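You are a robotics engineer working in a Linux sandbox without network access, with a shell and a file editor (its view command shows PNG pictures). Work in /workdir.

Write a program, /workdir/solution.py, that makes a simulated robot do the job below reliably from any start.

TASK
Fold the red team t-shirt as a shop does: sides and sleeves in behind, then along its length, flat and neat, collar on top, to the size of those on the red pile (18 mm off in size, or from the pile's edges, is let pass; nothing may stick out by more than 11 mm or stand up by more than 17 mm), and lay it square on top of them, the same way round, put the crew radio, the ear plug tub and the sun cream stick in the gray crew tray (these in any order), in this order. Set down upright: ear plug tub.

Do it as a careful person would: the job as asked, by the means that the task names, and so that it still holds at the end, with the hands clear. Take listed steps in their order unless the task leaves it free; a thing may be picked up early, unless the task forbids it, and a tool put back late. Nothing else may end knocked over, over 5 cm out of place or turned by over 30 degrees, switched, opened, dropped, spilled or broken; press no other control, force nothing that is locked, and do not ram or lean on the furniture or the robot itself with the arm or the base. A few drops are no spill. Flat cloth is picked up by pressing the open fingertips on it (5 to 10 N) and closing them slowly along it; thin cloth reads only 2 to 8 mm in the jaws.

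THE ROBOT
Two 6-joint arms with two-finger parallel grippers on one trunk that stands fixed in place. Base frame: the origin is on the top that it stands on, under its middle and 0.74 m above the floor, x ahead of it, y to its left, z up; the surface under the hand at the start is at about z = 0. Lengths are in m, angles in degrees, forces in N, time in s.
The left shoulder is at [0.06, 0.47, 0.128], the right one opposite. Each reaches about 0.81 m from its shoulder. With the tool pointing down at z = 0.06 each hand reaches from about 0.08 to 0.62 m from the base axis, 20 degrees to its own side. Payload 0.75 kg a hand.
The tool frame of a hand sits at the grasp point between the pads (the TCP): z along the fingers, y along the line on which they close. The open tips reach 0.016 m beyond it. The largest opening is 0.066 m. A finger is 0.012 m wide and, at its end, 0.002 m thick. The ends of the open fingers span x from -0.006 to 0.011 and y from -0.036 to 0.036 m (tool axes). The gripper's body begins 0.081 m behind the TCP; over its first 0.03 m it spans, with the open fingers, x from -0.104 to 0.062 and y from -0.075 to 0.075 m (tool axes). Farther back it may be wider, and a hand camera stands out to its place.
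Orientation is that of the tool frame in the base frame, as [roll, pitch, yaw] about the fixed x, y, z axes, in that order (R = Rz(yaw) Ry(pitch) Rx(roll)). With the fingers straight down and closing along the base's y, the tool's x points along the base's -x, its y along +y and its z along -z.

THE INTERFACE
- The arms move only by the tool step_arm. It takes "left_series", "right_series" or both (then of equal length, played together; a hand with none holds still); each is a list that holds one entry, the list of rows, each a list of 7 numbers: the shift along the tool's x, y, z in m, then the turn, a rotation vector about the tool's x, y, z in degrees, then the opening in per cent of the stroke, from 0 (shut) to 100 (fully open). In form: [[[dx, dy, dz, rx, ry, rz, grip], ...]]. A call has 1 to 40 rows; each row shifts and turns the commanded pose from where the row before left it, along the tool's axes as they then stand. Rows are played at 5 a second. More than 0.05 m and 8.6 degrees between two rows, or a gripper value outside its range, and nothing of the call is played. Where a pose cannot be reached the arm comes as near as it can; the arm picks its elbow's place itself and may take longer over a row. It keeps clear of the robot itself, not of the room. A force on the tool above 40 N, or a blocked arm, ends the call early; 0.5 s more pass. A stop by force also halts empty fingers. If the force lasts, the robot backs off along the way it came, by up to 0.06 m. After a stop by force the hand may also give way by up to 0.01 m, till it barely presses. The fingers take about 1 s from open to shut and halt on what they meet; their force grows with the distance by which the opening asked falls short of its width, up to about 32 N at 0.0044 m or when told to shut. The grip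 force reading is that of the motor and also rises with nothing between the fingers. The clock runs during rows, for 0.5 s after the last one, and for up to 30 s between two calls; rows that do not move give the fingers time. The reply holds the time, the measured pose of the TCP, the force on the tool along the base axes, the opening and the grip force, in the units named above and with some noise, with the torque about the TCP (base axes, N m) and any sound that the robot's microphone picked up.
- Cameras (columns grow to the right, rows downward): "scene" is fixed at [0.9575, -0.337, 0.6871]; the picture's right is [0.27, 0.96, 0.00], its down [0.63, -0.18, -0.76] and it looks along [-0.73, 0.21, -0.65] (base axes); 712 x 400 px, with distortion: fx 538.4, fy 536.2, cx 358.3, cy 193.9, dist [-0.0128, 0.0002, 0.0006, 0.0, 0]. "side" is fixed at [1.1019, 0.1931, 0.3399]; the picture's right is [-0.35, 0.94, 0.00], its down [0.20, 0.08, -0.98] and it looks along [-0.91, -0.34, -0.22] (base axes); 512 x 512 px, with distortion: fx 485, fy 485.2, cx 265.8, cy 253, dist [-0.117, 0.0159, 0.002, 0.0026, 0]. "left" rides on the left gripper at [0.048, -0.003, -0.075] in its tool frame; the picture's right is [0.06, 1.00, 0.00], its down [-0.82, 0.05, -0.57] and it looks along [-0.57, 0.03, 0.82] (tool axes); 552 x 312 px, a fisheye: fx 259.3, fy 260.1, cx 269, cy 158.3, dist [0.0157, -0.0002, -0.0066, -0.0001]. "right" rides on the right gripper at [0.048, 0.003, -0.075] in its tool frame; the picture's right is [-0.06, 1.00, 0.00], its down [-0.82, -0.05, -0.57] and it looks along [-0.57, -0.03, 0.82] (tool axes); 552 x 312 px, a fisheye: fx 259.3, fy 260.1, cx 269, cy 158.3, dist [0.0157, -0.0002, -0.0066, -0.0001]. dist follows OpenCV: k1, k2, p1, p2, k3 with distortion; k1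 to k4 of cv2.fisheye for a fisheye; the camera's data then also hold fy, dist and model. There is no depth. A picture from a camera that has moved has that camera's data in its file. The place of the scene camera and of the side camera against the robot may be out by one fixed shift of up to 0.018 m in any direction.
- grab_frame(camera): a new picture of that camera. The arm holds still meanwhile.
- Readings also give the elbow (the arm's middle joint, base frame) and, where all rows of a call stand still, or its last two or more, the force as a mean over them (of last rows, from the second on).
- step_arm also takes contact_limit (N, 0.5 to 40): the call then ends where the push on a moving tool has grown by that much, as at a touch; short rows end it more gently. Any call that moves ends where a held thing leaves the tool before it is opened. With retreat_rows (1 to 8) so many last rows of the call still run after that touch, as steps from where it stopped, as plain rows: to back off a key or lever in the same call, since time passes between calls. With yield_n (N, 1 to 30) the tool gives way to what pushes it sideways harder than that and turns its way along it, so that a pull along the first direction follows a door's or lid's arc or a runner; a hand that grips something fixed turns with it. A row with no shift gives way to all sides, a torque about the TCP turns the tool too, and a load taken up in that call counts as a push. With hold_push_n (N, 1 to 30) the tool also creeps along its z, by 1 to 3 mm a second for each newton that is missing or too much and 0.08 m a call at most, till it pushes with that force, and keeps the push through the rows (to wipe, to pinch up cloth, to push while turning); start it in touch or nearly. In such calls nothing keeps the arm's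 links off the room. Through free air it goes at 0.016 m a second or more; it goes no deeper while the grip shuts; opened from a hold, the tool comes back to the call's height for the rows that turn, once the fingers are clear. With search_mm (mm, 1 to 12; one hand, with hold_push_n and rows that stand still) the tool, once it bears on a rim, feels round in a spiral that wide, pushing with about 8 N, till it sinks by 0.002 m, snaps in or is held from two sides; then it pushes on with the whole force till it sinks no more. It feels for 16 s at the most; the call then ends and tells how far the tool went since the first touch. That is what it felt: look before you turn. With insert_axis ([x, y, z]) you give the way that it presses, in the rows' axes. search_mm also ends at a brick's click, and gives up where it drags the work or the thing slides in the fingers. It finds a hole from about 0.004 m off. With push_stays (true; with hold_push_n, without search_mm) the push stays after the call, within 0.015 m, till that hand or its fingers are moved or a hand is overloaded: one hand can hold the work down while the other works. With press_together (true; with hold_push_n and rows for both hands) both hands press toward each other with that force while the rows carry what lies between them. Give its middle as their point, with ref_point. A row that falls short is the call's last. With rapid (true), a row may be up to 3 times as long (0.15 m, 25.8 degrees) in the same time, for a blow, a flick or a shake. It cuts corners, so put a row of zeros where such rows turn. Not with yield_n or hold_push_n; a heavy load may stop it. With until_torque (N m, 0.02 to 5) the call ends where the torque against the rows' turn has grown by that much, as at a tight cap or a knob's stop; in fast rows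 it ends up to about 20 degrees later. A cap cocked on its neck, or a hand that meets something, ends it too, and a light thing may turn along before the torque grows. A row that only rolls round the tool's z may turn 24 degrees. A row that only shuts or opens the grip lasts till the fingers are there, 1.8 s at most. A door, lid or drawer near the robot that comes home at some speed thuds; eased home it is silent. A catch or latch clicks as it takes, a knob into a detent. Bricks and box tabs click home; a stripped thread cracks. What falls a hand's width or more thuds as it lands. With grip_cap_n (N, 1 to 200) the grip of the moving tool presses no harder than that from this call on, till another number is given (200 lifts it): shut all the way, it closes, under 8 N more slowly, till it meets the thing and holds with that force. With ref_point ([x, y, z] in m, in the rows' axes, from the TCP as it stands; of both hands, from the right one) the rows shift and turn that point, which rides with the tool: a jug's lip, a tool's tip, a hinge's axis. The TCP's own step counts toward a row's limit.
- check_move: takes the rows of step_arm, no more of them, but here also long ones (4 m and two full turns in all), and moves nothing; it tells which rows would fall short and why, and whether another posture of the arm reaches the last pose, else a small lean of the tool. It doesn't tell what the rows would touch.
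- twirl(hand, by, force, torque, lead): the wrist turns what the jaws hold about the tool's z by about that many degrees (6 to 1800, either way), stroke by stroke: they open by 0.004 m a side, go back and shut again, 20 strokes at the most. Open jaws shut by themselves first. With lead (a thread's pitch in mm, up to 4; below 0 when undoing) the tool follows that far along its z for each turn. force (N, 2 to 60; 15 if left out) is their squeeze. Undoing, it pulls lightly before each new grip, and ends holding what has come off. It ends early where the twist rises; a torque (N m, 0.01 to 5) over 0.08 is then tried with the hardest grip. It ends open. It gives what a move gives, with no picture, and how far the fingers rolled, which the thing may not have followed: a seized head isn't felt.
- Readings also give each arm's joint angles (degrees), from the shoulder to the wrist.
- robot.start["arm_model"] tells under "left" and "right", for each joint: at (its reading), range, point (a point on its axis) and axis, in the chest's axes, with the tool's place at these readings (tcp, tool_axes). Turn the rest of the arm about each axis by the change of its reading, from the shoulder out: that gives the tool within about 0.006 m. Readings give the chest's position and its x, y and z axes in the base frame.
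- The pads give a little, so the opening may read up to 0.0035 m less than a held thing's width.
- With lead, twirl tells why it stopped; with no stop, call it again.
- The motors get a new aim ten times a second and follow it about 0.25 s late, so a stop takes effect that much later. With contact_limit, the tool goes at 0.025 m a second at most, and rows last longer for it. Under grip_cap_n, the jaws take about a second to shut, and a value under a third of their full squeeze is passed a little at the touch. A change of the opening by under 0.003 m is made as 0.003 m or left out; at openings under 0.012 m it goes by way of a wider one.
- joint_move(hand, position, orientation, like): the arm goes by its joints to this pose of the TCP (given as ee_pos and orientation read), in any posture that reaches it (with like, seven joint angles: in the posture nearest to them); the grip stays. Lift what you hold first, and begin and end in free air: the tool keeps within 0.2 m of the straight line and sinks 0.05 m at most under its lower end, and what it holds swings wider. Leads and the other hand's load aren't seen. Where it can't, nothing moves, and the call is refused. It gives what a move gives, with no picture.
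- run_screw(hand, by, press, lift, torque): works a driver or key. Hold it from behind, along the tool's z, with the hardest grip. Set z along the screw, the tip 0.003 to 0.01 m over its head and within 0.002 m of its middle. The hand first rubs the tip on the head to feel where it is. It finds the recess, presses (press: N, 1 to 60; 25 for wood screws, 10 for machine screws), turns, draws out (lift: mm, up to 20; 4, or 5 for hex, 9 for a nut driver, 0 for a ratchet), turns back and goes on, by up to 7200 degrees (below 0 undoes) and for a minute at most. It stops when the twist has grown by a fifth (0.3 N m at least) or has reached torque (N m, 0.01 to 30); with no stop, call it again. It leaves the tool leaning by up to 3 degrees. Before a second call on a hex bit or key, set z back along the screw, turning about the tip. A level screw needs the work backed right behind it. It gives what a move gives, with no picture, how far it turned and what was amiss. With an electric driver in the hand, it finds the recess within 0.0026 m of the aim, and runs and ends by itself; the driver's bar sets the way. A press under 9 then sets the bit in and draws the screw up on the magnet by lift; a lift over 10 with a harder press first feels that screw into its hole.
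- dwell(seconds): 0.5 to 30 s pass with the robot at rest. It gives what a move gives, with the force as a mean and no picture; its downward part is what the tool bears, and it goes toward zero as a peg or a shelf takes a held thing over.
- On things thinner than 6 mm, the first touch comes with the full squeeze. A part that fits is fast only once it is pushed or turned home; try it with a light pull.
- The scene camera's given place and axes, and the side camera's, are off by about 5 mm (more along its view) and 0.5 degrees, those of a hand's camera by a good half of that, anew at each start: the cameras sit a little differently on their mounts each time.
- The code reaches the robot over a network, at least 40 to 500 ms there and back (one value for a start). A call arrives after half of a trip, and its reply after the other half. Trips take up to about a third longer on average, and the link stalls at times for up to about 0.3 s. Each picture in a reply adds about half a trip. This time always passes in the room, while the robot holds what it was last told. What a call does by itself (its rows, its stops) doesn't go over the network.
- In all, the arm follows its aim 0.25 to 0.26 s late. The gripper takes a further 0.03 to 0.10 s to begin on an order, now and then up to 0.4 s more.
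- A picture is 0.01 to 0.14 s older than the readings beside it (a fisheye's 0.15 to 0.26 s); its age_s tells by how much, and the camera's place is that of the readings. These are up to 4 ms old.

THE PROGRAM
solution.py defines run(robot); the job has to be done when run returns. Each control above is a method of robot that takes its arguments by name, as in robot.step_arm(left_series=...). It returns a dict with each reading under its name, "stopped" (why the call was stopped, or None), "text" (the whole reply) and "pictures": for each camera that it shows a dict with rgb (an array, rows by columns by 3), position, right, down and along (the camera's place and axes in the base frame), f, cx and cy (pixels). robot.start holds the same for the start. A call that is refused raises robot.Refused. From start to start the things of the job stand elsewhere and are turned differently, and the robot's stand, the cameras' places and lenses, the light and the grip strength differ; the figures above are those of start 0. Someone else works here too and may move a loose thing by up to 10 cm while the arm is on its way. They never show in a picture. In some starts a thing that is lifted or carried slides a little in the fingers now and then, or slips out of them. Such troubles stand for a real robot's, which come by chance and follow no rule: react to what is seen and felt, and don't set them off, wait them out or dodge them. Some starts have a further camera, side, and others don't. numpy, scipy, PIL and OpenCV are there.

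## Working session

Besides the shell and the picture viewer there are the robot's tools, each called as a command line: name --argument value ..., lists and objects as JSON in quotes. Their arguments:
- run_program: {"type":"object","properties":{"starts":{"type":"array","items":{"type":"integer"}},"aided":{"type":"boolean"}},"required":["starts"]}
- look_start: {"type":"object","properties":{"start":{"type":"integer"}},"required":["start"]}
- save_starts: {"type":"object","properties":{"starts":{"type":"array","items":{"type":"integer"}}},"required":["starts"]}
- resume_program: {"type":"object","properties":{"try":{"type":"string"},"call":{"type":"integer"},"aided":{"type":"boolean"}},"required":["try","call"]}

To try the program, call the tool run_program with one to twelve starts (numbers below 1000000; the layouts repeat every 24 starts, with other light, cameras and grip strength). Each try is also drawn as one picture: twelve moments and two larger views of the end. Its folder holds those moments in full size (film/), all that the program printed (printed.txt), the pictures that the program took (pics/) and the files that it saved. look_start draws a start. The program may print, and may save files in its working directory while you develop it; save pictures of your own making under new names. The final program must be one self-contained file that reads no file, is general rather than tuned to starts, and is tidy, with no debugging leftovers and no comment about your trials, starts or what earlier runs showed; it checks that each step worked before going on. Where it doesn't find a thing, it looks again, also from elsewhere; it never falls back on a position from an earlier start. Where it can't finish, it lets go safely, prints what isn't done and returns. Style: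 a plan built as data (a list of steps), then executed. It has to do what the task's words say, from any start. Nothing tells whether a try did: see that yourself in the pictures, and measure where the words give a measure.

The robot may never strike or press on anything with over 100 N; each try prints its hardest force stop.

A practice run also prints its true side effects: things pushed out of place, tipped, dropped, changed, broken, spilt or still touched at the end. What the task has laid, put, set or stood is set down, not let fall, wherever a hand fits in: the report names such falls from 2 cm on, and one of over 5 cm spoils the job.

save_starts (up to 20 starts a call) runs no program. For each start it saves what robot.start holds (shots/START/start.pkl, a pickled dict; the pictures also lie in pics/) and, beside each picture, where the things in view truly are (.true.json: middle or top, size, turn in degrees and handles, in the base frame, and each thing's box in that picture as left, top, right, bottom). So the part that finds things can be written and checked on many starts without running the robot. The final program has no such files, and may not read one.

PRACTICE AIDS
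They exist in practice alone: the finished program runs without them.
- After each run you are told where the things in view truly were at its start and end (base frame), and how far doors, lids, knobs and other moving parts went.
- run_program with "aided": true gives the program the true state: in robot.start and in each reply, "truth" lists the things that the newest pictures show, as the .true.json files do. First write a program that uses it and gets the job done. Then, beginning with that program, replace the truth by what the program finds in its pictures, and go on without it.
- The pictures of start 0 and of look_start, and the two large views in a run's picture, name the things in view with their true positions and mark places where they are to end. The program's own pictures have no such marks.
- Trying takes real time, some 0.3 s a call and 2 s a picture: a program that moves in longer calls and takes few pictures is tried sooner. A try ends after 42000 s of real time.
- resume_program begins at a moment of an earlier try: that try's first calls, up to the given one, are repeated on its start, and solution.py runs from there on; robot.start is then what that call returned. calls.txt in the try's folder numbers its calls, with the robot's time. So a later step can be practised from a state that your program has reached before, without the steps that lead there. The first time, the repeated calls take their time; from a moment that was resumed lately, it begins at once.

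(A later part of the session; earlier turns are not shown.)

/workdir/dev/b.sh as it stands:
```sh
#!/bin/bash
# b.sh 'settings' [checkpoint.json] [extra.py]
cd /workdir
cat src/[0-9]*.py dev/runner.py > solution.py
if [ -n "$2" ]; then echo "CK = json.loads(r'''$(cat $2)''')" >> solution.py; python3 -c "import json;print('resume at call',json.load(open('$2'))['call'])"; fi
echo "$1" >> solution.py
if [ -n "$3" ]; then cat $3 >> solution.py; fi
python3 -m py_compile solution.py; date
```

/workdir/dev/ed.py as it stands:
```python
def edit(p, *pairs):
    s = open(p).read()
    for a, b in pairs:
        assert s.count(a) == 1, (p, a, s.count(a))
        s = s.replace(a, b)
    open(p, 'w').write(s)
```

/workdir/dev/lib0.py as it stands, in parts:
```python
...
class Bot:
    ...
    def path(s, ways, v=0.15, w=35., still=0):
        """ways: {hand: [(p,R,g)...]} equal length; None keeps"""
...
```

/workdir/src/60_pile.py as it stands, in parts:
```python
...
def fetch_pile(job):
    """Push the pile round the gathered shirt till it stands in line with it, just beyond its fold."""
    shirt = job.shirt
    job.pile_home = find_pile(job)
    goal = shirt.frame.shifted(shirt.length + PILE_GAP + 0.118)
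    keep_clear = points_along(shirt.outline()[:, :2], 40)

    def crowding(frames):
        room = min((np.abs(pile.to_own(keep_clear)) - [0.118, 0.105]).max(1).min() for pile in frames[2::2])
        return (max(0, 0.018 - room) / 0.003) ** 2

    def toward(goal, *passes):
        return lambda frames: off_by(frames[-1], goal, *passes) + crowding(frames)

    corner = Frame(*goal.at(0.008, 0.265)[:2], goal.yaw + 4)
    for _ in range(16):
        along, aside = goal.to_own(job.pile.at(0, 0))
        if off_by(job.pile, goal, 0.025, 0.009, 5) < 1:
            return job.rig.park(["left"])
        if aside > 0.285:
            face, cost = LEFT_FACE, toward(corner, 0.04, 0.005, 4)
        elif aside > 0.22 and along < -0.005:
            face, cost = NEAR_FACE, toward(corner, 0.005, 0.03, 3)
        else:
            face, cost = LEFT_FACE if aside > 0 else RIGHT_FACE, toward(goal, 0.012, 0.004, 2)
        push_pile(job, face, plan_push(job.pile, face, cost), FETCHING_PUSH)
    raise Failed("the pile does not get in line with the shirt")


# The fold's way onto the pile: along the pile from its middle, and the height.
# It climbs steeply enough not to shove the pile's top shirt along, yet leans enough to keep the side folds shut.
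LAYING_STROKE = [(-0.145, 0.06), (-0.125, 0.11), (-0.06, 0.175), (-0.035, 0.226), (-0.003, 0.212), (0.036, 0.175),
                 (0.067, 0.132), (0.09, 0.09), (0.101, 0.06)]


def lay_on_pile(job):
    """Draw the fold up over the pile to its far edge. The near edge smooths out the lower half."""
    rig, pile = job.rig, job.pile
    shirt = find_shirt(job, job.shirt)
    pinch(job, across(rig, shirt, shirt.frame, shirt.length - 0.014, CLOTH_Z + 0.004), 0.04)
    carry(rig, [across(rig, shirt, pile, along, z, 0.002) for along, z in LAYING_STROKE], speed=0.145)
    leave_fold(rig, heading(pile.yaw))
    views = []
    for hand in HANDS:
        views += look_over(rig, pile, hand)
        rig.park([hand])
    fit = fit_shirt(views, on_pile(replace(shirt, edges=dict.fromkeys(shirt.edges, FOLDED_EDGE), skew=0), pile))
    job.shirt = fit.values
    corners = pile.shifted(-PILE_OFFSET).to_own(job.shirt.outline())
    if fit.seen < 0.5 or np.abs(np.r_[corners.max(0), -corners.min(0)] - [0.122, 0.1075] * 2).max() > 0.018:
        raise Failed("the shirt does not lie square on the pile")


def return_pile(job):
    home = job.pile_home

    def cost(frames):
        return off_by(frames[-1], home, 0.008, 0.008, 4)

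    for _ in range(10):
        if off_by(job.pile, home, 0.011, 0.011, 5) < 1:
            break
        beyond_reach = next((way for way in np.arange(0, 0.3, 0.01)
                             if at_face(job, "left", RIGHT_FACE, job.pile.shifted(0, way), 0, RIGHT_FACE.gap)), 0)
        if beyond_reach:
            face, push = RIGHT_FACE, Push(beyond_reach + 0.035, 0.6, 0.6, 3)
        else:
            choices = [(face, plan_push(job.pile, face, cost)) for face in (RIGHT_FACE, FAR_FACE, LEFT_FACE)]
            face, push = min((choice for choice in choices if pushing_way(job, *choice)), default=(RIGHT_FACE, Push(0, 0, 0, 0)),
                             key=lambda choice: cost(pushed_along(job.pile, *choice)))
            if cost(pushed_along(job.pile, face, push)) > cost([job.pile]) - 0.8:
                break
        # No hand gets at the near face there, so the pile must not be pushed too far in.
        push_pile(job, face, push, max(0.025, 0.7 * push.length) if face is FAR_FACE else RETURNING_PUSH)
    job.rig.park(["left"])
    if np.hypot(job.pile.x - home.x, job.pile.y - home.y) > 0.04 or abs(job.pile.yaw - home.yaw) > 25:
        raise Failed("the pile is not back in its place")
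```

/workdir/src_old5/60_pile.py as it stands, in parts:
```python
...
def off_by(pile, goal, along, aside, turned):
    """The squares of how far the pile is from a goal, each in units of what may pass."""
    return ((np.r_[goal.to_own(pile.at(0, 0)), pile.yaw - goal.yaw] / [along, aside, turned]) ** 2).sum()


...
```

```bash
cd /workdir
python3 - <<'E'
import sys; sys.path.insert(0,'dev')
from ed import edit
edit('src/60_pile.py', ('''# The fold's way onto the pile: along the pile from its middle, and the height.
# It climbs steeply enough not to shove the pile's top shirt along, yet leans enough to keep the side folds shut.
LAYING_STROKE = [(-0.145, 0.06), (-0.125, 0.11), (-0.06, 0.175), (-0.035, 0.226), (-0.003, 0.212), (0.036, 0.175),
                 (0.067, 0.132), (0.09, 0.09), (0.101, 0.06)]
''','''# The fold's way onto the pile, one point a row: along the pile from its middle, and the height.
# It climbs steeply, so as not to shove the pile's top shirt along, and briskly, so that the side folds stay shut.
LAYING_STROKE = [(-0.152, 0.035), (-0.146, 0.058), (-0.136, 0.083), (-0.124, 0.108), (-0.108, 0.13), (-0.092, 0.15),
                 (-0.076, 0.172), (-0.062, 0.21), (-0.052, 0.246), (-0.024, 0.233), (-0.002, 0.205), (0.021, 0.182),
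                 (0.041, 0.157), (0.06, 0.131), (0.073, 0.109), (0.083, 0.089), (0.089, 0.074), (0.094, 0.06)]
'''),("for along, z in LAYING_STROKE], speed=0.145)","for along, z in LAYING_STROKE], speed=0.245, turn_speed=42)"))
E
dev/b.sh "STOP='return'; SIDES=('lay',)" runs/056_start146/ck_fetch.json
```

```text
resume at call 122
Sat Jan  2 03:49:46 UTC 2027
```

resume_program --try "056_start146" --call 122 --aided true

```text
start 146: the program ran to its end; ended at 430 s after 98 calls; force stops 0; side effects: none; picture: runs/064_start146/film.png
truly, at the start (base frame, m): red team t-shirt middle [0.321, 0.0, 0.002], its own corners (two of the hem, then the upper outer ends) [[0.581, -0.182, 0.002], [0.581, 0.182, 0.003], [0.194, 0.274, 0.003], [0.194, -0.274, 0.003]], the middle of its top edge [0.097, 0.0, 0.002], 100% lying open; crew radio middle [0.384, -0.236, 0.015], turned 80.0 degrees; gray crew tray top [0.335, -0.4, 0.004], turned 90.0 degrees; ear plug tub middle [0.477, -0.397, 0.023], turned 66.0 degrees; sun cream stick middle [0.53, -0.316, 0.035], turned 85.0 degrees; folded team t-shirt middle [0.406, 0.4, 0.031], turned 89.0 degrees; folded team t-shirt middle [0.409, 0.398, 0.01], turned 87.0 degrees; gray crew tray middle [0.335, -0.4, 0.015], turned 90.0 degrees
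truly, at the end (base frame, m): red team t-shirt middle [0.418, 0.395, 0.05], its own corners (two of the hem, then the upper outer ends) [[0.297, 0.342, 0.051], [0.306, 0.454, 0.051], [0.359, 0.385, 0.051], [0.377, 0.411, 0.047]], the middle of its top edge [0.301, 0.391, 0.05], 31% lying open; crew radio middle [0.384, -0.236, 0.015], turned 80.0 degrees; gray crew tray top [0.335, -0.4, 0.004], turned 90.0 degrees; ear plug tub middle [0.477, -0.397, 0.023], turned 66.0 degrees; sun cream stick middle [0.53, -0.316, 0.035], turned 85.0 degrees; gray crew tray middle [0.335, -0.4, 0.015], turned 90.0 degrees; folded team t-shirt middle [0.411, 0.398, 0.031], turned 91.0 degrees; folded team t-shirt middle [0.412, 0.397, 0.01], turned 88.0 degrees
   STOP 131 step_arm stopped in row 7 (left hand): the held thing left the tool; the commanded pose is now the measured one | time_s: 231.4 left_ee_pos: [0.3194, 0.1169, 0.0223] left_orientation: [178.8, 33.8, 89.9] left_ft_force: [1.0, -0.3, 3.1] left_wrist_torque: [-0.04, 0.19, -0.06] left_width: 0.0197 left_grip_force: 0.1 left_joint angles: [43.5, 15.9, 0.0, 119.0, 51.5, 29.8, -88.6] left_elbow: [0.161, 0.3741, 0.4] ri
== end t=429 real=947 call=220
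```

```bash
cd /workdir && python3 dev/ev.py; D=runs/$(ls runs | tail -1); grep "TRUE \(shirt\|folded\)\|PUSH\|-> pile" $D/log.txt | cut -c1-200; cat dev/go.sh; CR=0.12 B=0.33,0.66,-0.13,0.17 dev/go.sh 3 300 lay:-2,-1,-4,-6,-5 return:-3
```

```text
##### 064_start146 real 947 home None
 lay@122 (361,24,2.7) len 242 skew 5 -1:[111, 121, 91] 1:[119, 106, 99] misfit 1.8 seen 0.81 w 19.7/19.7 6.2/6.5  top 0.07
     ! STOP 131 step_arm stopped in row 7 (left hand): the held thing left the tool; the commanded pose is now the me
 return@159 (281,402,-2.2) len 246 skew -1 -1:[112, 113, 101] 1:[114, 108, 103] misfit 0.8 seen 0.84 w  pushes 10 top 0.072
     true piles [([411, 398, 31], 91.0), ([412, 397, 10], 88.0)]
   on pile (return): corners [[117, 102], [-99, 120], [-119, -108], [110, -117]] own [[-115, -54], [-104, 58], [-52, -12], [-34, 14]] z [51, 51, 51, 47] neck [-110, -5]
   TRUE shirt corners [[605, 131, 49], [387, 139, 38], [376, -87, 42], [604, -86, 58]] own [[378, -33, 50], [385, 77, 51], [440, 16, 51], [457, 42, 47]] neck [380, 23, 50] top 0.07
   PUSH way 95 len 190/255 bend 0.6 0.6 slant 3.0 from (494,25,0.7)
      -> pile (477,134,-0.4)
   PUSH way 95 len 125/125 bend 0.6 0.6 slant 3.0 from (477,134,-0.4)
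      -> pile (477,168,-3.4)
   PUSH way 95 len 85/85 bend 0.6 0.6 slant 3.0 from (477,168,-3.4)
      -> pile (477,190,-5.7)
   PUSH way 95 len 55/55 bend 0.6 0.6 slant 3.0 from (477,190,-5.7)
      -> pile (478,206,-5.7)
   PUSH way 95 len 190/208 bend 4.0 -2.6 slant 7.0 from (478,206,-5.7)
      -> pile (465,397,-11.9)
   PUSH way -94 len 20/20 bend 4.0 4.0 slant -7.0 from (465,397,-11.9)
      -> pile (460,375,-7.8)
   PUSH way 95 len 35/35 bend 4.0 4.0 slant 7.0 from (460,375,-7.8)
      -> pile (455,414,-0.3)
   PUSH way 178 len 34/48 bend 2.2 -1.9 slant 7.0 from (455,414,-0.3)
      -> pile (422,418,-1.3)
   PUSH way -94 len 20/20 bend -1.0 1.1 slant -7.0 from (422,418,-1.3)
      -> pile (418,396,-1.9)
   PUSH way 178 len 10/10 bend 1.3 1.6 slant -7.0 from (418,396,-1.9)
      -> pile (408,397,-2.2)
   TRUE shirt corners [[526, 502, 53], [310, 516, 36], [294, 288, 40], [523, 283, 44]] own [[297, 342, 51], [306, 454, 51], [359, 385, 51], [377, 411, 47]] neck [301, 391, 50] top 0.072
   TRUE folded team t-shirt [411, 398, 31] 91.0 0
   TRUE folded team t-shirt [412, 397, 10] 88.0 0
#!/bin/bash
# go.sh cols H items... : show the newest run
cd /workdir; date; R=$(ls runs | tail -1 | cut -c1-3); rm -f view/a.png; python3 dev/sv.py $R "$@"
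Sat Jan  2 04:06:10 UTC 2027
```

View /workdir/view/a.png

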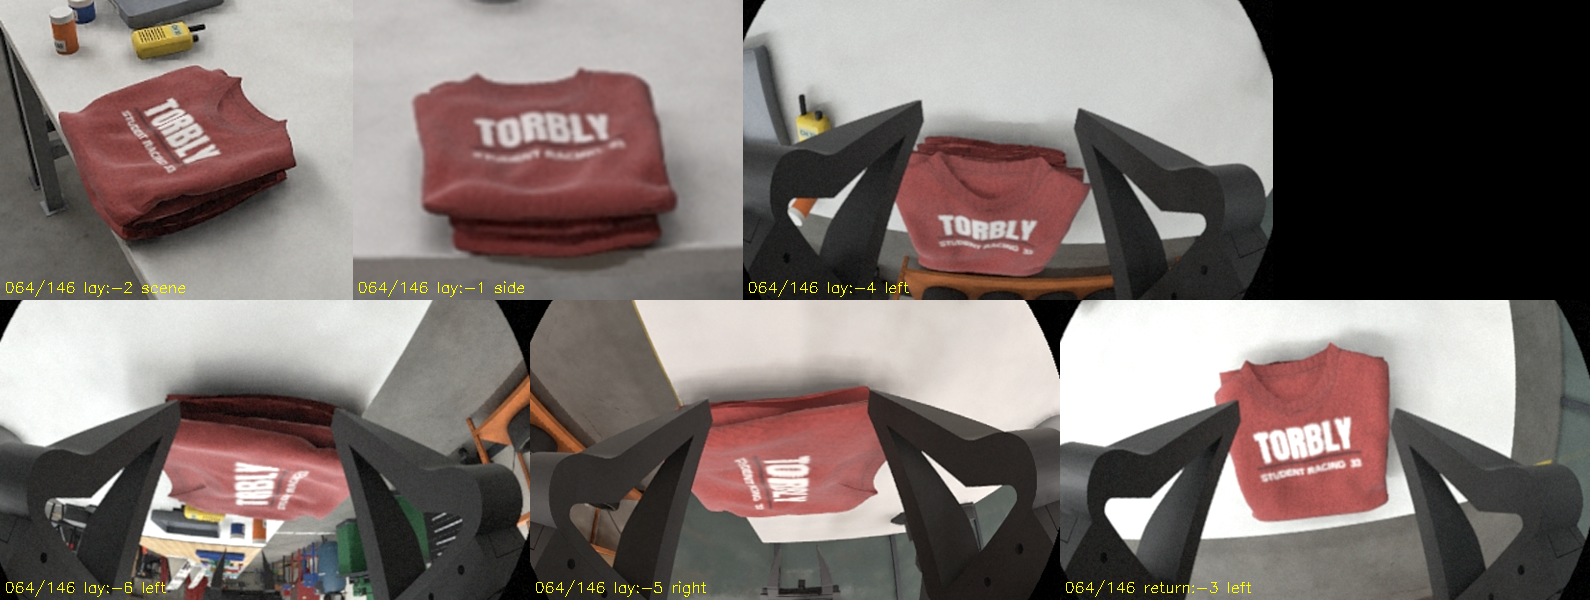

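```bash
cd /workdir
python3 - <<'E'
import sys; sys.path.insert(0,'dev')
from ed import edit
edit('src/60_pile.py', ("    for _ in range(10):\n        if off_by(job.pile, home","    for _ in range(16):\n        if off_by(job.pile, home"))
E
dev/b.sh "SIDES=()"
```

```text
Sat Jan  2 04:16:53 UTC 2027
```

run_program --starts '[150,158,153]' --aided true

```text
start 150: the program ran to its end; ended at 496 s after 265 calls; force stops 2, the hardest at 40 N; side effects: te pile was pushed out of place; picture: runs/065_start150/film.png
truly, at the start (base frame, m): red team t-shirt middle [0.321, 0.05, 0.002], its own corners (two of the hem, then the upper outer ends) [[0.581, -0.132, 0.002], [0.581, 0.232, 0.003], [0.194, 0.324, 0.003], [0.194, -0.224, 0.003]], the middle of its top edge [0.097, 0.05, 0.002], 100% lying open; crew radio middle [0.505, -0.224, 0.015], turned 74.0 degrees; gray crew tray top [0.335, -0.35, 0.004], turned 90.0 degrees; ear plug tub middle [0.508, -0.324, 0.023], turned 78.0 degrees; sun cream stick middle [0.516, -0.421, 0.035], turned 109.0 degrees; folded team t-shirt middle [0.322, 0.493, 0.031], turned 117.0 degrees; folded team t-shirt middle [0.325, 0.491, 0.01], turned 115.0 degrees; gray crew tray middle [0.335, -0.35, 0.015], turned 90.0 degrees
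truly, at the end (base frame, m): red team t-shirt middle [0.327, 0.505, 0.049], its own corners (two of the hem, then the upper outer ends) [[0.241, 0.422, 0.056], [0.209, 0.475, 0.048], [0.291, 0.449, 0.058], [0.268, 0.51, 0.042]], the middle of its top edge [0.222, 0.456, 0.051], 28% lying open; crew radio middle [0.317, -0.318, 0.019], turned 90.0 degrees; gray crew tray top [0.335, -0.35, 0.004], turned 90.0 degrees; ear plug tub middle [0.376, -0.396, 0.027], turned 68.0 degrees; sun cream stick middle [0.291, -0.398, 0.039], turned 120.0 degrees; folded team t-shirt middle [0.336, 0.495, 0.03], turned 119.0 degrees; gray crew tray middle [0.335, -0.35, 0.015], turned 90.0 degrees; folded team t-shirt middle [0.419, 0.402, 0.01], turned 103.0 degrees
   STOP 84 step_arm stopped in row 9 (left hand): the held thing left the tool; the commanded pose is now the measured one | time_s: 128.5 left_ee_pos: [0.3373, 0.1312, 0.0199] left_orientation: [177.2, 33.7, 88.9] left_ft_force: [-1.8, 0.5, 2.3] left_wrist_torque: [0.05, -0.17, 0.09] left_width: 0.0157 left_grip_force: 0.5 left_joint angles: [40.2, 16.4, 0.0, 118.8, 52.0, 30.3, -92.6] left_elbow: [0.1681, 0.3781, 0.3989]
   STOP 99 step_arm stopped in row 14 (left hand): the force on the tool passed its limit at 40 N (the readings are from after the stop); the commanded pose is now the measured one | time_s: 159.3 left_ee_pos: [0.3199, 0.5259, 0.0265] left_orientation: [178.1, 26.5, 109.8] left_ft_force: [0.4, -0.7, -0.4] left_wrist_torque: [0.13, -0.15, 0.18] left_width: 0.0661 left_grip_force: 0.1 left_joint angles: [-31.6, 0.3, 0.0, 137.6, 34.6, 51.4, -125.5] left_elbow: [0.112, 0.5018, 0.428
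   STOP 106 step_arm stopped in row 13 (left hand): the force on the tool passed its limit at 40 N (the readings are from after the stop); the commanded pose is now the measured one | time_s: 173.2 left_ee_pos: [0.4083, 0.4661, 0.0284] left_orientation: [178.0, 26.8, 98.7] left_ft_force: [3.9, 1.3, -0.6] left_wrist_torque: [-0.09, 0.15, -0.09] left_width: 0.0661 left_grip_force: 0.1 left_joint angles: [-14.4, 11.5, 0.0, 121.3, 34.3, 53.2, -117.6] left_elbow: [0.1741, 0.499, 0.410
== end t=494 real=1930 call=265

start 158: the program ran to its end; ended at 516 s after 260 calls; force stops 0; side effects: none; picture: runs/065_start158/film.png
truly, at the start (base frame, m): red team t-shirt middle [0.321, 0.0, 0.002], its own corners (two of the hem, then the upper outer ends) [[0.581, -0.182, 0.002], [0.581, 0.182, 0.003], [0.194, 0.274, 0.003], [0.194, -0.274, 0.003]], the middle of its top edge [0.097, 0.0, 0.002], 100% lying open; crew radio middle [0.389, -0.239, 0.015], turned 91.0 degrees; gray crew tray top [0.335, -0.4, 0.004], turned 90.0 degrees; ear plug tub middle [0.55, -0.398, 0.023], turned 118.0 degrees; sun cream stick middle [0.525, -0.329, 0.035], turned 122.0 degrees; gray crew tray middle [0.335, -0.4, 0.015], turned 90.0 degrees
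truly, at the end (base frame, m): red team t-shirt middle [0.38, 0.42, 0.05], its own corners (two of the hem, then the upper outer ends) [[0.283, 0.33, 0.05], [0.25, 0.437, 0.051], [0.333, 0.373, 0.05], [0.337, 0.434, 0.047]], the middle of its top edge [0.272, 0.378, 0.049], 31% lying open; crew radio middle [0.319, -0.365, 0.019], turned 90.0 degrees; gray crew tray top [0.335, -0.4, 0.004], turned 90.0 degrees; ear plug tub middle [0.377, -0.443, 0.027], turned 108.0 degrees; sun cream stick middle [0.288, -0.446, 0.039], turned 163.0 degrees; folded team t-shirt middle [0.379, 0.418, 0.031], turned 108.0 degrees; folded team t-shirt middle [0.377, 0.415, 0.01], turned 108.0 degrees; gray crew tray middle [0.335, -0.4, 0.015], turned 90.0 degrees
   STOP 84 step_arm stopped in row 9 (left hand): the held thing left the tool; the commanded pose is now the measured one | time_s: 142.4 left_ee_pos: [0.3472, 0.113, 0.0253] left_orientation: [-177.7, 35.5, 93.8] left_ft_force: [0.3, 1.0, 2.9] left_wrist_torque: [0.09, -0.18, 0.08] left_width: 0.0156 left_grip_force: 0.7 left_joint angles: [39.9, 19.2, 0.0, 113.6, 52.3, 34.3, -88.1] left_elbow: [0.1792, 0.37, 0.3923] ri
== end t=513 real=1897 call=260

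start 153: the program ran to its end; ended at 537 s after 269 calls; force stops 0; side effects: none; picture: runs/065_start153/film.png
truly, at the start (base frame, m): red team t-shirt middle [0.371, 0.1, 0.002], its own corners (two of the hem, then the upper outer ends) [[0.631, -0.082, 0.002], [0.631, 0.282, 0.003], [0.244, 0.374, 0.003], [0.244, -0.174, 0.003]], the middle of its top edge [0.147, 0.1, 0.002], 100% lying open; crew radio middle [0.572, -0.193, 0.015], turned 92.0 degrees; gray crew tray top [0.385, -0.3, 0.004], turned 90.0 degrees; ear plug tub middle [0.528, -0.337, 0.023], turned 80.0 degrees; sun cream stick middle [0.548, -0.406, 0.035], turned 70.0 degrees; gray crew tray middle [0.385, -0.3, 0.015], turned 90.0 degrees
truly, at the end (base frame, m): red team t-shirt middle [0.358, 0.532, 0.051], its own corners (two of the hem, then the upper outer ends) [[0.233, 0.525, 0.05], [0.258, 0.615, 0.051], [0.296, 0.518, 0.053], [0.325, 0.57, 0.047]], the middle of its top edge [0.247, 0.563, 0.049], 30% lying open; crew radio middle [0.369, -0.268, 0.019], turned 90.0 degrees; gray crew tray top [0.385, -0.3, 0.004], turned 90.0 degrees; ear plug tub middle [0.425, -0.344, 0.027], turned 70.0 degrees; sun cream stick middle [0.339, -0.348, 0.039], turned 107.0 degrees; folded team t-shirt middle [0.362, 0.534, 0.031], turned 74.0 degrees; gray crew tray middle [0.385, -0.3, 0.015], turned 90.0 degrees; folded team t-shirt middle [0.361, 0.539, 0.01], turned 73.0 degrees
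== end t=535 real=2245 call=269
```

```bash
cd /workdir; python3 dev/ev.py 065
```

```text
##### 065_start150 real 1930 home fit (324,493,27.2) misfit 0.7 seen 0.95
 shirt@0 (80,49,-0.1) len 504 skew 0 w   
 right@48 (76,-17,0.4) len 504 skew -4 -1:[105, 89, 91] misfit 1.1 seen 0.83 w 3.5/3.2 3.5/2.9  top 0.021
 left@63 (85,34,2.2) len 492 skew -1 -1:[111, 103, 98] 1:[111, 102, 99] misfit 0.8 seen 0.99 w 3.8/3.2 3.8/2.9  top 0.023
 length@78 (99,35,1.5) len 240 skew -1 -1:[113, 106, 99] 1:[111, 110, 97] misfit 0.8 seen 1.00 w 15.7/14.5 4.3/6.1 4.1/6.4  top 0.043
     ! STOP 84 step_arm stopped in row 9 (left hand): the held thing left the tool; the commanded pose is now the mea
 fetch@95 fit (501,51,1.2) misfit 2.5 seen 0.59 w  pushes 7 top 0.043
     ! STOP 99 step_arm stopped in row 14 (left hand): the force on the tool passed its limit at 40 N (the readings a
     ! STOP 106 step_arm stopped in row 13 (left hand): the force on the tool passed its limit at 40 N (the readings 
     true piles [([502, 46, 31], 91.0), ([494, 56, 10], 92.0)]
 lay@139 (365,41,4.2) len 239 skew -0 -1:[110, 109, 89] 1:[115, 98, 94] misfit 1.2 seen 0.86 w 5.8/8.1 5.8/7.8  top 0.072
 return@159 (210,439,27.7) len 238 skew -15 -1:[100, 108, 88] 1:[104, 101, 91] misfit 0.8 seen 0.73 w  pushes 9 top 0.086
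     true piles [([336, 495, 30], 119.0), ([419, 402, 10], 103.0)]
   on pile (return): corners [[105, 109], [-119, 106], [-121, -88], [105, -88]] own [[-118, -18], [-121, 44], [-62, -18], [-52, 46]] z [56, 48, 58, 42] neck [-119, 21]
##### 065_start153 real 2245 home fit (367,527,-16.7) misfit 0.7 seen 0.85
 shirt@0 (134,99,-0.3) len 504 skew 0 w   
 right@48 (76,-16,0.8) len 499 skew 2 -1:[104, 98, 100] misfit 1.5 seen 0.89 w 3.2/3.4 3.2/3.2  top 0.022
 left@69 (80,44,-0.7) len 490 skew -4 -1:[113, 107, 104] 1:[114, 104, 105] misfit 0.9 seen 0.96 w 3.0/3.6 3.0/3.4  top 0.023
 length@84 (94,37,0.2) len 240 skew 2 -1:[107, 111, 98] 1:[107, 112, 98] misfit 1.3 seen 0.99 w 6.8/5.9  top 0.047
 fetch@98 fit (499,39,0.3) misfit 1.6 seen 0.85 w  pushes 6 top 0.047
     true piles [([492, 41, 31], 92.0), ([490, 46, 10], 91.0)]
 lay@133 (361,30,2.6) len 239 skew 0 -1:[115, 109, 91] 1:[117, 105, 93] misfit 1.1 seen 0.95 w 4.2/5.5  top 0.07
 return@153 (235,565,-14.8) len 244 skew 3 -1:[114, 112, 91] 1:[117, 105, 94] misfit 0.4 seen 0.80 w  pushes 11 top 0.07
     true piles [([362, 534, 31], 74.0), ([361, 539, 10], 73.0)]
   on pile (return): corners [[-117, 109], [-119, -108], [110, -104], [111, 100]] own [[-122, -44], [-122, 49], [-59, -34], [-45, 24]] z [50, 51, 53, 47] neck [-119, -4]
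##### 065_start158 real 1897 home fit (363,421,17.0) misfit 0.6 seen 0.94
 shirt@0 (81,1,0.1) len 504 skew 0 w   
 right@48 (79,-56,-0.1) len 504 skew -4 -1:[105, 95, 95] misfit 0.8 seen 0.84 w 3.2/3.0 3.2/2.9  top 0.02
 left@63 (86,24,-0.8) len 493 skew -0 -1:[112, 110, 109] 1:[114, 107, 111] misfit 1.4 seen 0.90 w 3.8/2.9  top 0.022
 length@78 (96,24,-1.3) len 243 skew -4 -1:[102, 121, 101] 1:[107, 111, 106] misfit 1.4 seen 0.91 w 15.6/15.4 7.2/7.2  top 0.041
     ! STOP 84 step_arm stopped in row 9 (left hand): the held thing left the tool; the commanded pose is now the mea
 fetch@95 fit (500,12,-1.5) misfit 2.0 seen 0.74 w  pushes 6 top 0.041
     true piles [([498, 10, 31], 90.0), ([497, 16, 10], 90.0)]
 lay@130 (363,16,-0.8) len 241 skew -0 -1:[114, 111, 94] 1:[117, 104, 98] misfit 1.7 seen 0.84 w 6.3/6.8  top 0.069
 return@150 (251,383,16.7) len 242 skew -1 -1:[117, 109, 100] 1:[117, 108, 100] misfit 0.5 seen 0.87 w  pushes 7 top 0.067
     true piles [([379, 418, 31], 108.0), ([377, 415, 10], 108.0)]
   on pile (return): corners [[112, 105], [-110, 118], [-122, -109], [106, -110]] own [[-118, -54], [-117, 58], [-58, -29], [-35, 28]] z [50, 51, 50, 47] neck [-114, -5]
```

```bash
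cd /workdir && sed -n '/== fetch/,/== stick/p' runs/065_start150/log.txt | grep -v "shirt guess\|work_cl\|TRUE \(crew\|gray\|ear\|sun\)" | cut -c1-330
```

```text
== fetch t=147 real=625 call=95
   pile guess (324,493,27.2) fit (324,493,27.2) misfit 0.7 seen 0.96 [view 0]
   PUSH way -94 len 120/210 bend 0.7 -4.0 slant 7.0 from (324,493,27.2)
   push_pile #98 t=155.9 l [272, 600, 40] e[0, -1, 1] F[1, 1, 3] w66.1
   STOP 99 step_arm stopped in row 14 (left hand): the force on the tool passed its limit at 40 N (the readings are from after the stop); the commanded pose is now the measured one | time_s: 159.3 left_ee_pos: [0.3199, 0.5259, 0.0265] left_orientation: [178.1, 26.5, 109.8] left_ft_force: [0.4, -0.7, -0.4] left_wrist_torque: [0.1
   push_pile #99 t=159.3 l [327, 517, 14] e[0, 0, 0] F[0, -1, 0] w66.1
   pile guess (366,420,26.0) fit (375,418,27.2) misfit 0.8 seen 0.90 [view 1]
      -> pile (375,418,27.2)
   PUSH way -94 len 120/123 bend -1.8 -4.0 slant 7.0 from (375,418,27.2)
   push_pile #105 t=170.0 l [345, 536, 41] e[-1, 0, 0] F[1, 0, 3] w66.1
   STOP 106 step_arm stopped in row 13 (left hand): the force on the tool passed its limit at 40 N (the readings are from after the stop); the commanded pose is now the measured one | time_s: 173.2 left_ee_pos: [0.4083, 0.4661, 0.0284] left_orientation: [178.0, 26.8, 98.7] left_ft_force: [3.9, 1.3, -0.6] left_wrist_torque: [-0.0
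   push_pile #106 t=173.2 l [413, 456, 16] e[0, 0, 0] F[4, 1, -1] w66.1
   pile guess (406,354,17.1) fit (414,348,16.0) misfit 1.2 seen 0.91 [view 2]
      -> pile (414,348,16.0)
   PUSH way -94 len 44/44 bend -3.6 -4.0 slant 7.0 from (414,348,16.0)
   push_pile #112 t=184.3 l [417, 471, 45] e[-1, 1, 2] F[1, 1, 3] w66.1
   push_pile #113 t=188.0 l [453, 415, 17] e[2, 10, 4] F[-7, 4, 8] w66.1
   pile guess (424,309,7.3) fit (427,309,7.4) misfit 1.3 seen 0.92 [view 3]
      -> pile (427,309,7.4)
   PUSH way 0 len 55/55 bend -0.6 -0.5 slant -1.4 from (427,309,7.4)
   push_pile #117 t=196.0 l [285, 300, 44] e[1, 0, 1] F[-1, -1, 4] w66.1
   push_pile #118 t=199.5 l [358, 306, 16] e[-2, -5, 3] F[-10, 1, 11] w66.1
   pile guess (482,314,5.6) fit (480,306,3.8) misfit 1.2 seen 0.81 [view 4]
      -> pile (480,306,3.8)
   PUSH way -94 len 120/260 bend 0.1 -0.4 slant 1.1 from (480,306,3.8)
   push_pile #122 t=207.5 l [479, 425, 44] e[0, 0, 1] F[1, 0, 3] w66.1
   push_pile #123 t=211.1 l [492, 301, 22] e[11, 16, 9] F[-3, 6, 11] w66.1
   pile guess (481,198,3.6) fit (496,199,4.0) misfit 3.4 seen 0.52 [view 5]
      -> pile (496,199,4.0)
   PUSH way -94 len 120/154 bend -0.7 0.1 slant -3.4 from (496,199,4.0)
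   push_pile #127 t=219.4 l [505, 318, 48] e[-2, 0, 5] F[2, 0, 3] w66.1
   push_pile #128 t=222.9 l [513, 193, 22] e[13, 16, 9] F[-5, 8, 11] w66.1
   pile guess (487,91,1.5) fit (500,93,4.1) misfit 3.1 seen 0.49 [view 6]
      -> pile (500,93,4.1)
   PUSH way -94 len 48/48 bend -2.2 0.2 slant -7.0 from (500,93,4.1)
   push_pile #132 t=230.5 l [523, 212, 44] e[1, 1, 1] F[1, 0, 3] w66.1
   push_pile #133 t=234.0 l [529, 154, 18] e[9, 11, 5] F[-7, 6, 4] w66.1
   pile guess (494,55,1.4) fit (501,51,1.2) misfit 2.5 seen 0.59 [view 7]
      -> pile (501,51,1.2)
   TRUE shirt corners [[331, 143, 11], [129, 146, 14], [136, -73, 3], [344, -54, 15]] own [[298, 8, 1], [291, 62, 1], [194, -6, 5], [200, 78, 1]] neck [116, 41, 2] top 0.043
   TRUE folded team t-shirt [502, 46, 31] 91.0 0
   TRUE folded team t-shirt [494, 56, 10] 92.0 0
== lay t=240 real=718 call=139
   shirt fit   (99,35,1.5) len 240 skew -2 -1:[113, 106, 99] 1:[111, 110, 97] misfit 1.0 seen 1.00 [view 1]
   match (105,40,1.5) 0.70
   pinch #147 t=249.6 l [323, 117, 29] e[0, -2, 0] F[1, -1, 3] w40.0 | r [326, -40, 33] e[0, -3, 4] F[1, 1, 3] w40.0
   shirt fit   (365,41,4.2) len 239 skew -0 -1:[110, 109, 89] 1:[115, 98, 94] misfit 1.2 seen 0.86 [view 6]
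   TRUE shirt corners [[604, 155, 45], [383, 146, 31], [391, -56, 42], [617, -42, 61]] own [[388, 13, 51], [381, 74, 53], [445, 15, 54], [450, 81, 50]] neck [385, 51, 54] top 0.072
== return t=278 real=1169 call=159
   PUSH way 95 len 190/235 bend 0.6 0.6 slant 3.0 from (501,51,1.2)
   push_pile #161 t=284.2 r [523, -68, 46] e[-2, -2, 3] F[1, 1, 2] w66.1
   push_pile #162 t=287.3 r [520, 22, 19] e[6, -8, 6] F[3, -1, 6] w66.1
   shirt fit   (359,117,4.8) len 240 skew -3 -1:[119, 110, 88] 1:[119, 108, 88] misfit 0.8 seen 0.74 [view 0]
      -> pile (483,128,4.8)
   PUSH way 95 len 145/145 bend 0.6 0.6 slant 3.0 from (483,128,4.8)
   push_pile #168 t=301.6 r [495, 6, 44] e[0, -2, 1] F[-1, -1, 2] w66.1
   push_pile #169 t=303.6 r [495, 48, 18] e[8, -9, 5] F[-3, -4, 4] w66.1
   shirt fit   (358,141,7.6) len 239 skew -2 -1:[119, 110, 90] 1:[120, 107, 92] misfit 0.8 seen 0.76 [view 1]
      -> pile (481,158,7.6)
   PUSH way 95 len 115/115 bend 0.6 0.6 slant 3.0 from (481,158,7.6)
   push_pile #175 t=317.9 r [478, 33, 49] e[-2, -2, 6] F[-8, -6, 1] w66.1
   push_pile #176 t=319.8 r [477, 70, 17] e[6, -7, 4] F[-9, -9, 3] w66.1
   shirt fit   (354,164,8.4) len 240 skew -3 -1:[119, 109, 90] 1:[120, 107, 91] misfit 0.8 seen 0.75 [view 2]
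      -> pile (478,182,8.4)
   PUSH way 95 len 95/95 bend 0.6 0.6 slant 3.0 from (478,182,8.4)
   push_pile #182 t=334.2 r [457, 54, 46] e[1, -1, 3] F[-1, -1, 3] w66.1
   push_pile #183 t=336.1 r [453, 87, 17] e[5, -5, 4] F[1, 0, 4] w66.1
   shirt fit   (354,189,7.2) len 239 skew -2 -1:[118, 109, 88] 1:[119, 107, 89] misfit 0.7 seen 0.75 [view 3]
      -> pile (478,204,7.2)
   PUSH way 95 len 65/65 bend 0.6 0.6 slant 3.0 from (478,204,7.2)
   push_pile #188 t=349.2 l [456, 78, 46] e[2, 1, 3] F[-4, 5, 1] w65.5
   push_pile #189 t=352.6 l [434, 153, 17] e[-2, -5, 4] F[11, -14, 1] w65.5
   shirt fit   (362,292,-8.6) len 240 skew -3 -1:[117, 107, 93] 1:[118, 106, 94] misfit 0.8 seen 0.78 [view 4]
      -> pile (485,273,-8.6)
   PUSH way 95 len 190/284 bend 4.0 1.9 slant 7.0 from (485,273,-8.6)
   push_pile #193 t=364.1 l [526, 152, 45] e[0, 1, 2] F[0, -1, 3] w65.5
   push_pile #194 t=369.6 l [508, 372, 26] e[1, -16, 13] F[12, -9, 8] w65.8
   shirt fit   (316,393,27.5) len 235 skew -3 -1:[121, 107, 86] 1:[121, 108, 86] misfit 1.8 seen 0.52 [view 5]
      -> pile (424,449,27.5)
   PUSH way 95 len 104/104 bend 4.0 -2.0 slant 7.0 from (424,449,27.5)
   push_pile #198 t=381.7 l [509, 362, 46] e[2, 1, 3] F[2, 0, 3] w65.5
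   push_pile #199 t=385.1 l [437, 448, 26] e[7, -11, 13] F[12, -5, 12] w65.5
   shirt fit   (245,477,27.2) len 239 skew -8 -1:[130, 96, 95] 1:[124, 109, 88] misfit 1.0 seen 0.63 [view 6]
      -> pile (356,533,27.2)
   PUSH way 178 len 35/50 bend 4.0 -2.9 slant 7.0 from (356,533,27.2)
   push_pile #203 t=394.6 l [482, 632, 45] e[-3, 2, 2] F[1, 1, 2] w65.5
   push_pile #204 t=398.1 l [423, 605, 13] e[-1, 2, 0] F[11, 5, -2] w65.5
   shirt fit   (193,478,21.8) len 238 skew -14 -1:[112, 105, 89] 1:[112, 103, 90] misfit 1.1 seen 0.60 [view 7]
      -> pile (308,524,21.8)
   PUSH way -94 len 36/36 bend 2.6 2.3 slant 5.5 from (308,524,21.8)
   push_pile #208 t=406.4 l [235, 625, 46] e[-1, -2, 3] F[1, 0, 3] w65.5
   push_pile #209 t=409.8 l [250, 570, 14] e[-1, 1, 1] F[2, 5, -2] w65.5
   shirt fit   (210,439,27.7) len 238 skew -15 -1:[100, 108, 88] 1:[104, 101, 91] misfit 0.8 seen 0.73 [view 8]
      -> pile (320,497,27.7)
   TRUE shirt corners [[375, 641, 21], [181, 530, 21], [273, 360, 59], [471, 469, 59]] own [[241, 422, 56], [209, 475, 48], [291, 449, 58], [268, 510, 42]] neck [222, 456, 51] top 0.086
   TRUE folded team t-shirt [336, 495, 30] 119.0 10
   TRUE folded team t-shirt [419, 402, 10] 103.0 0
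== stick t=416 real=1852 call=215
```

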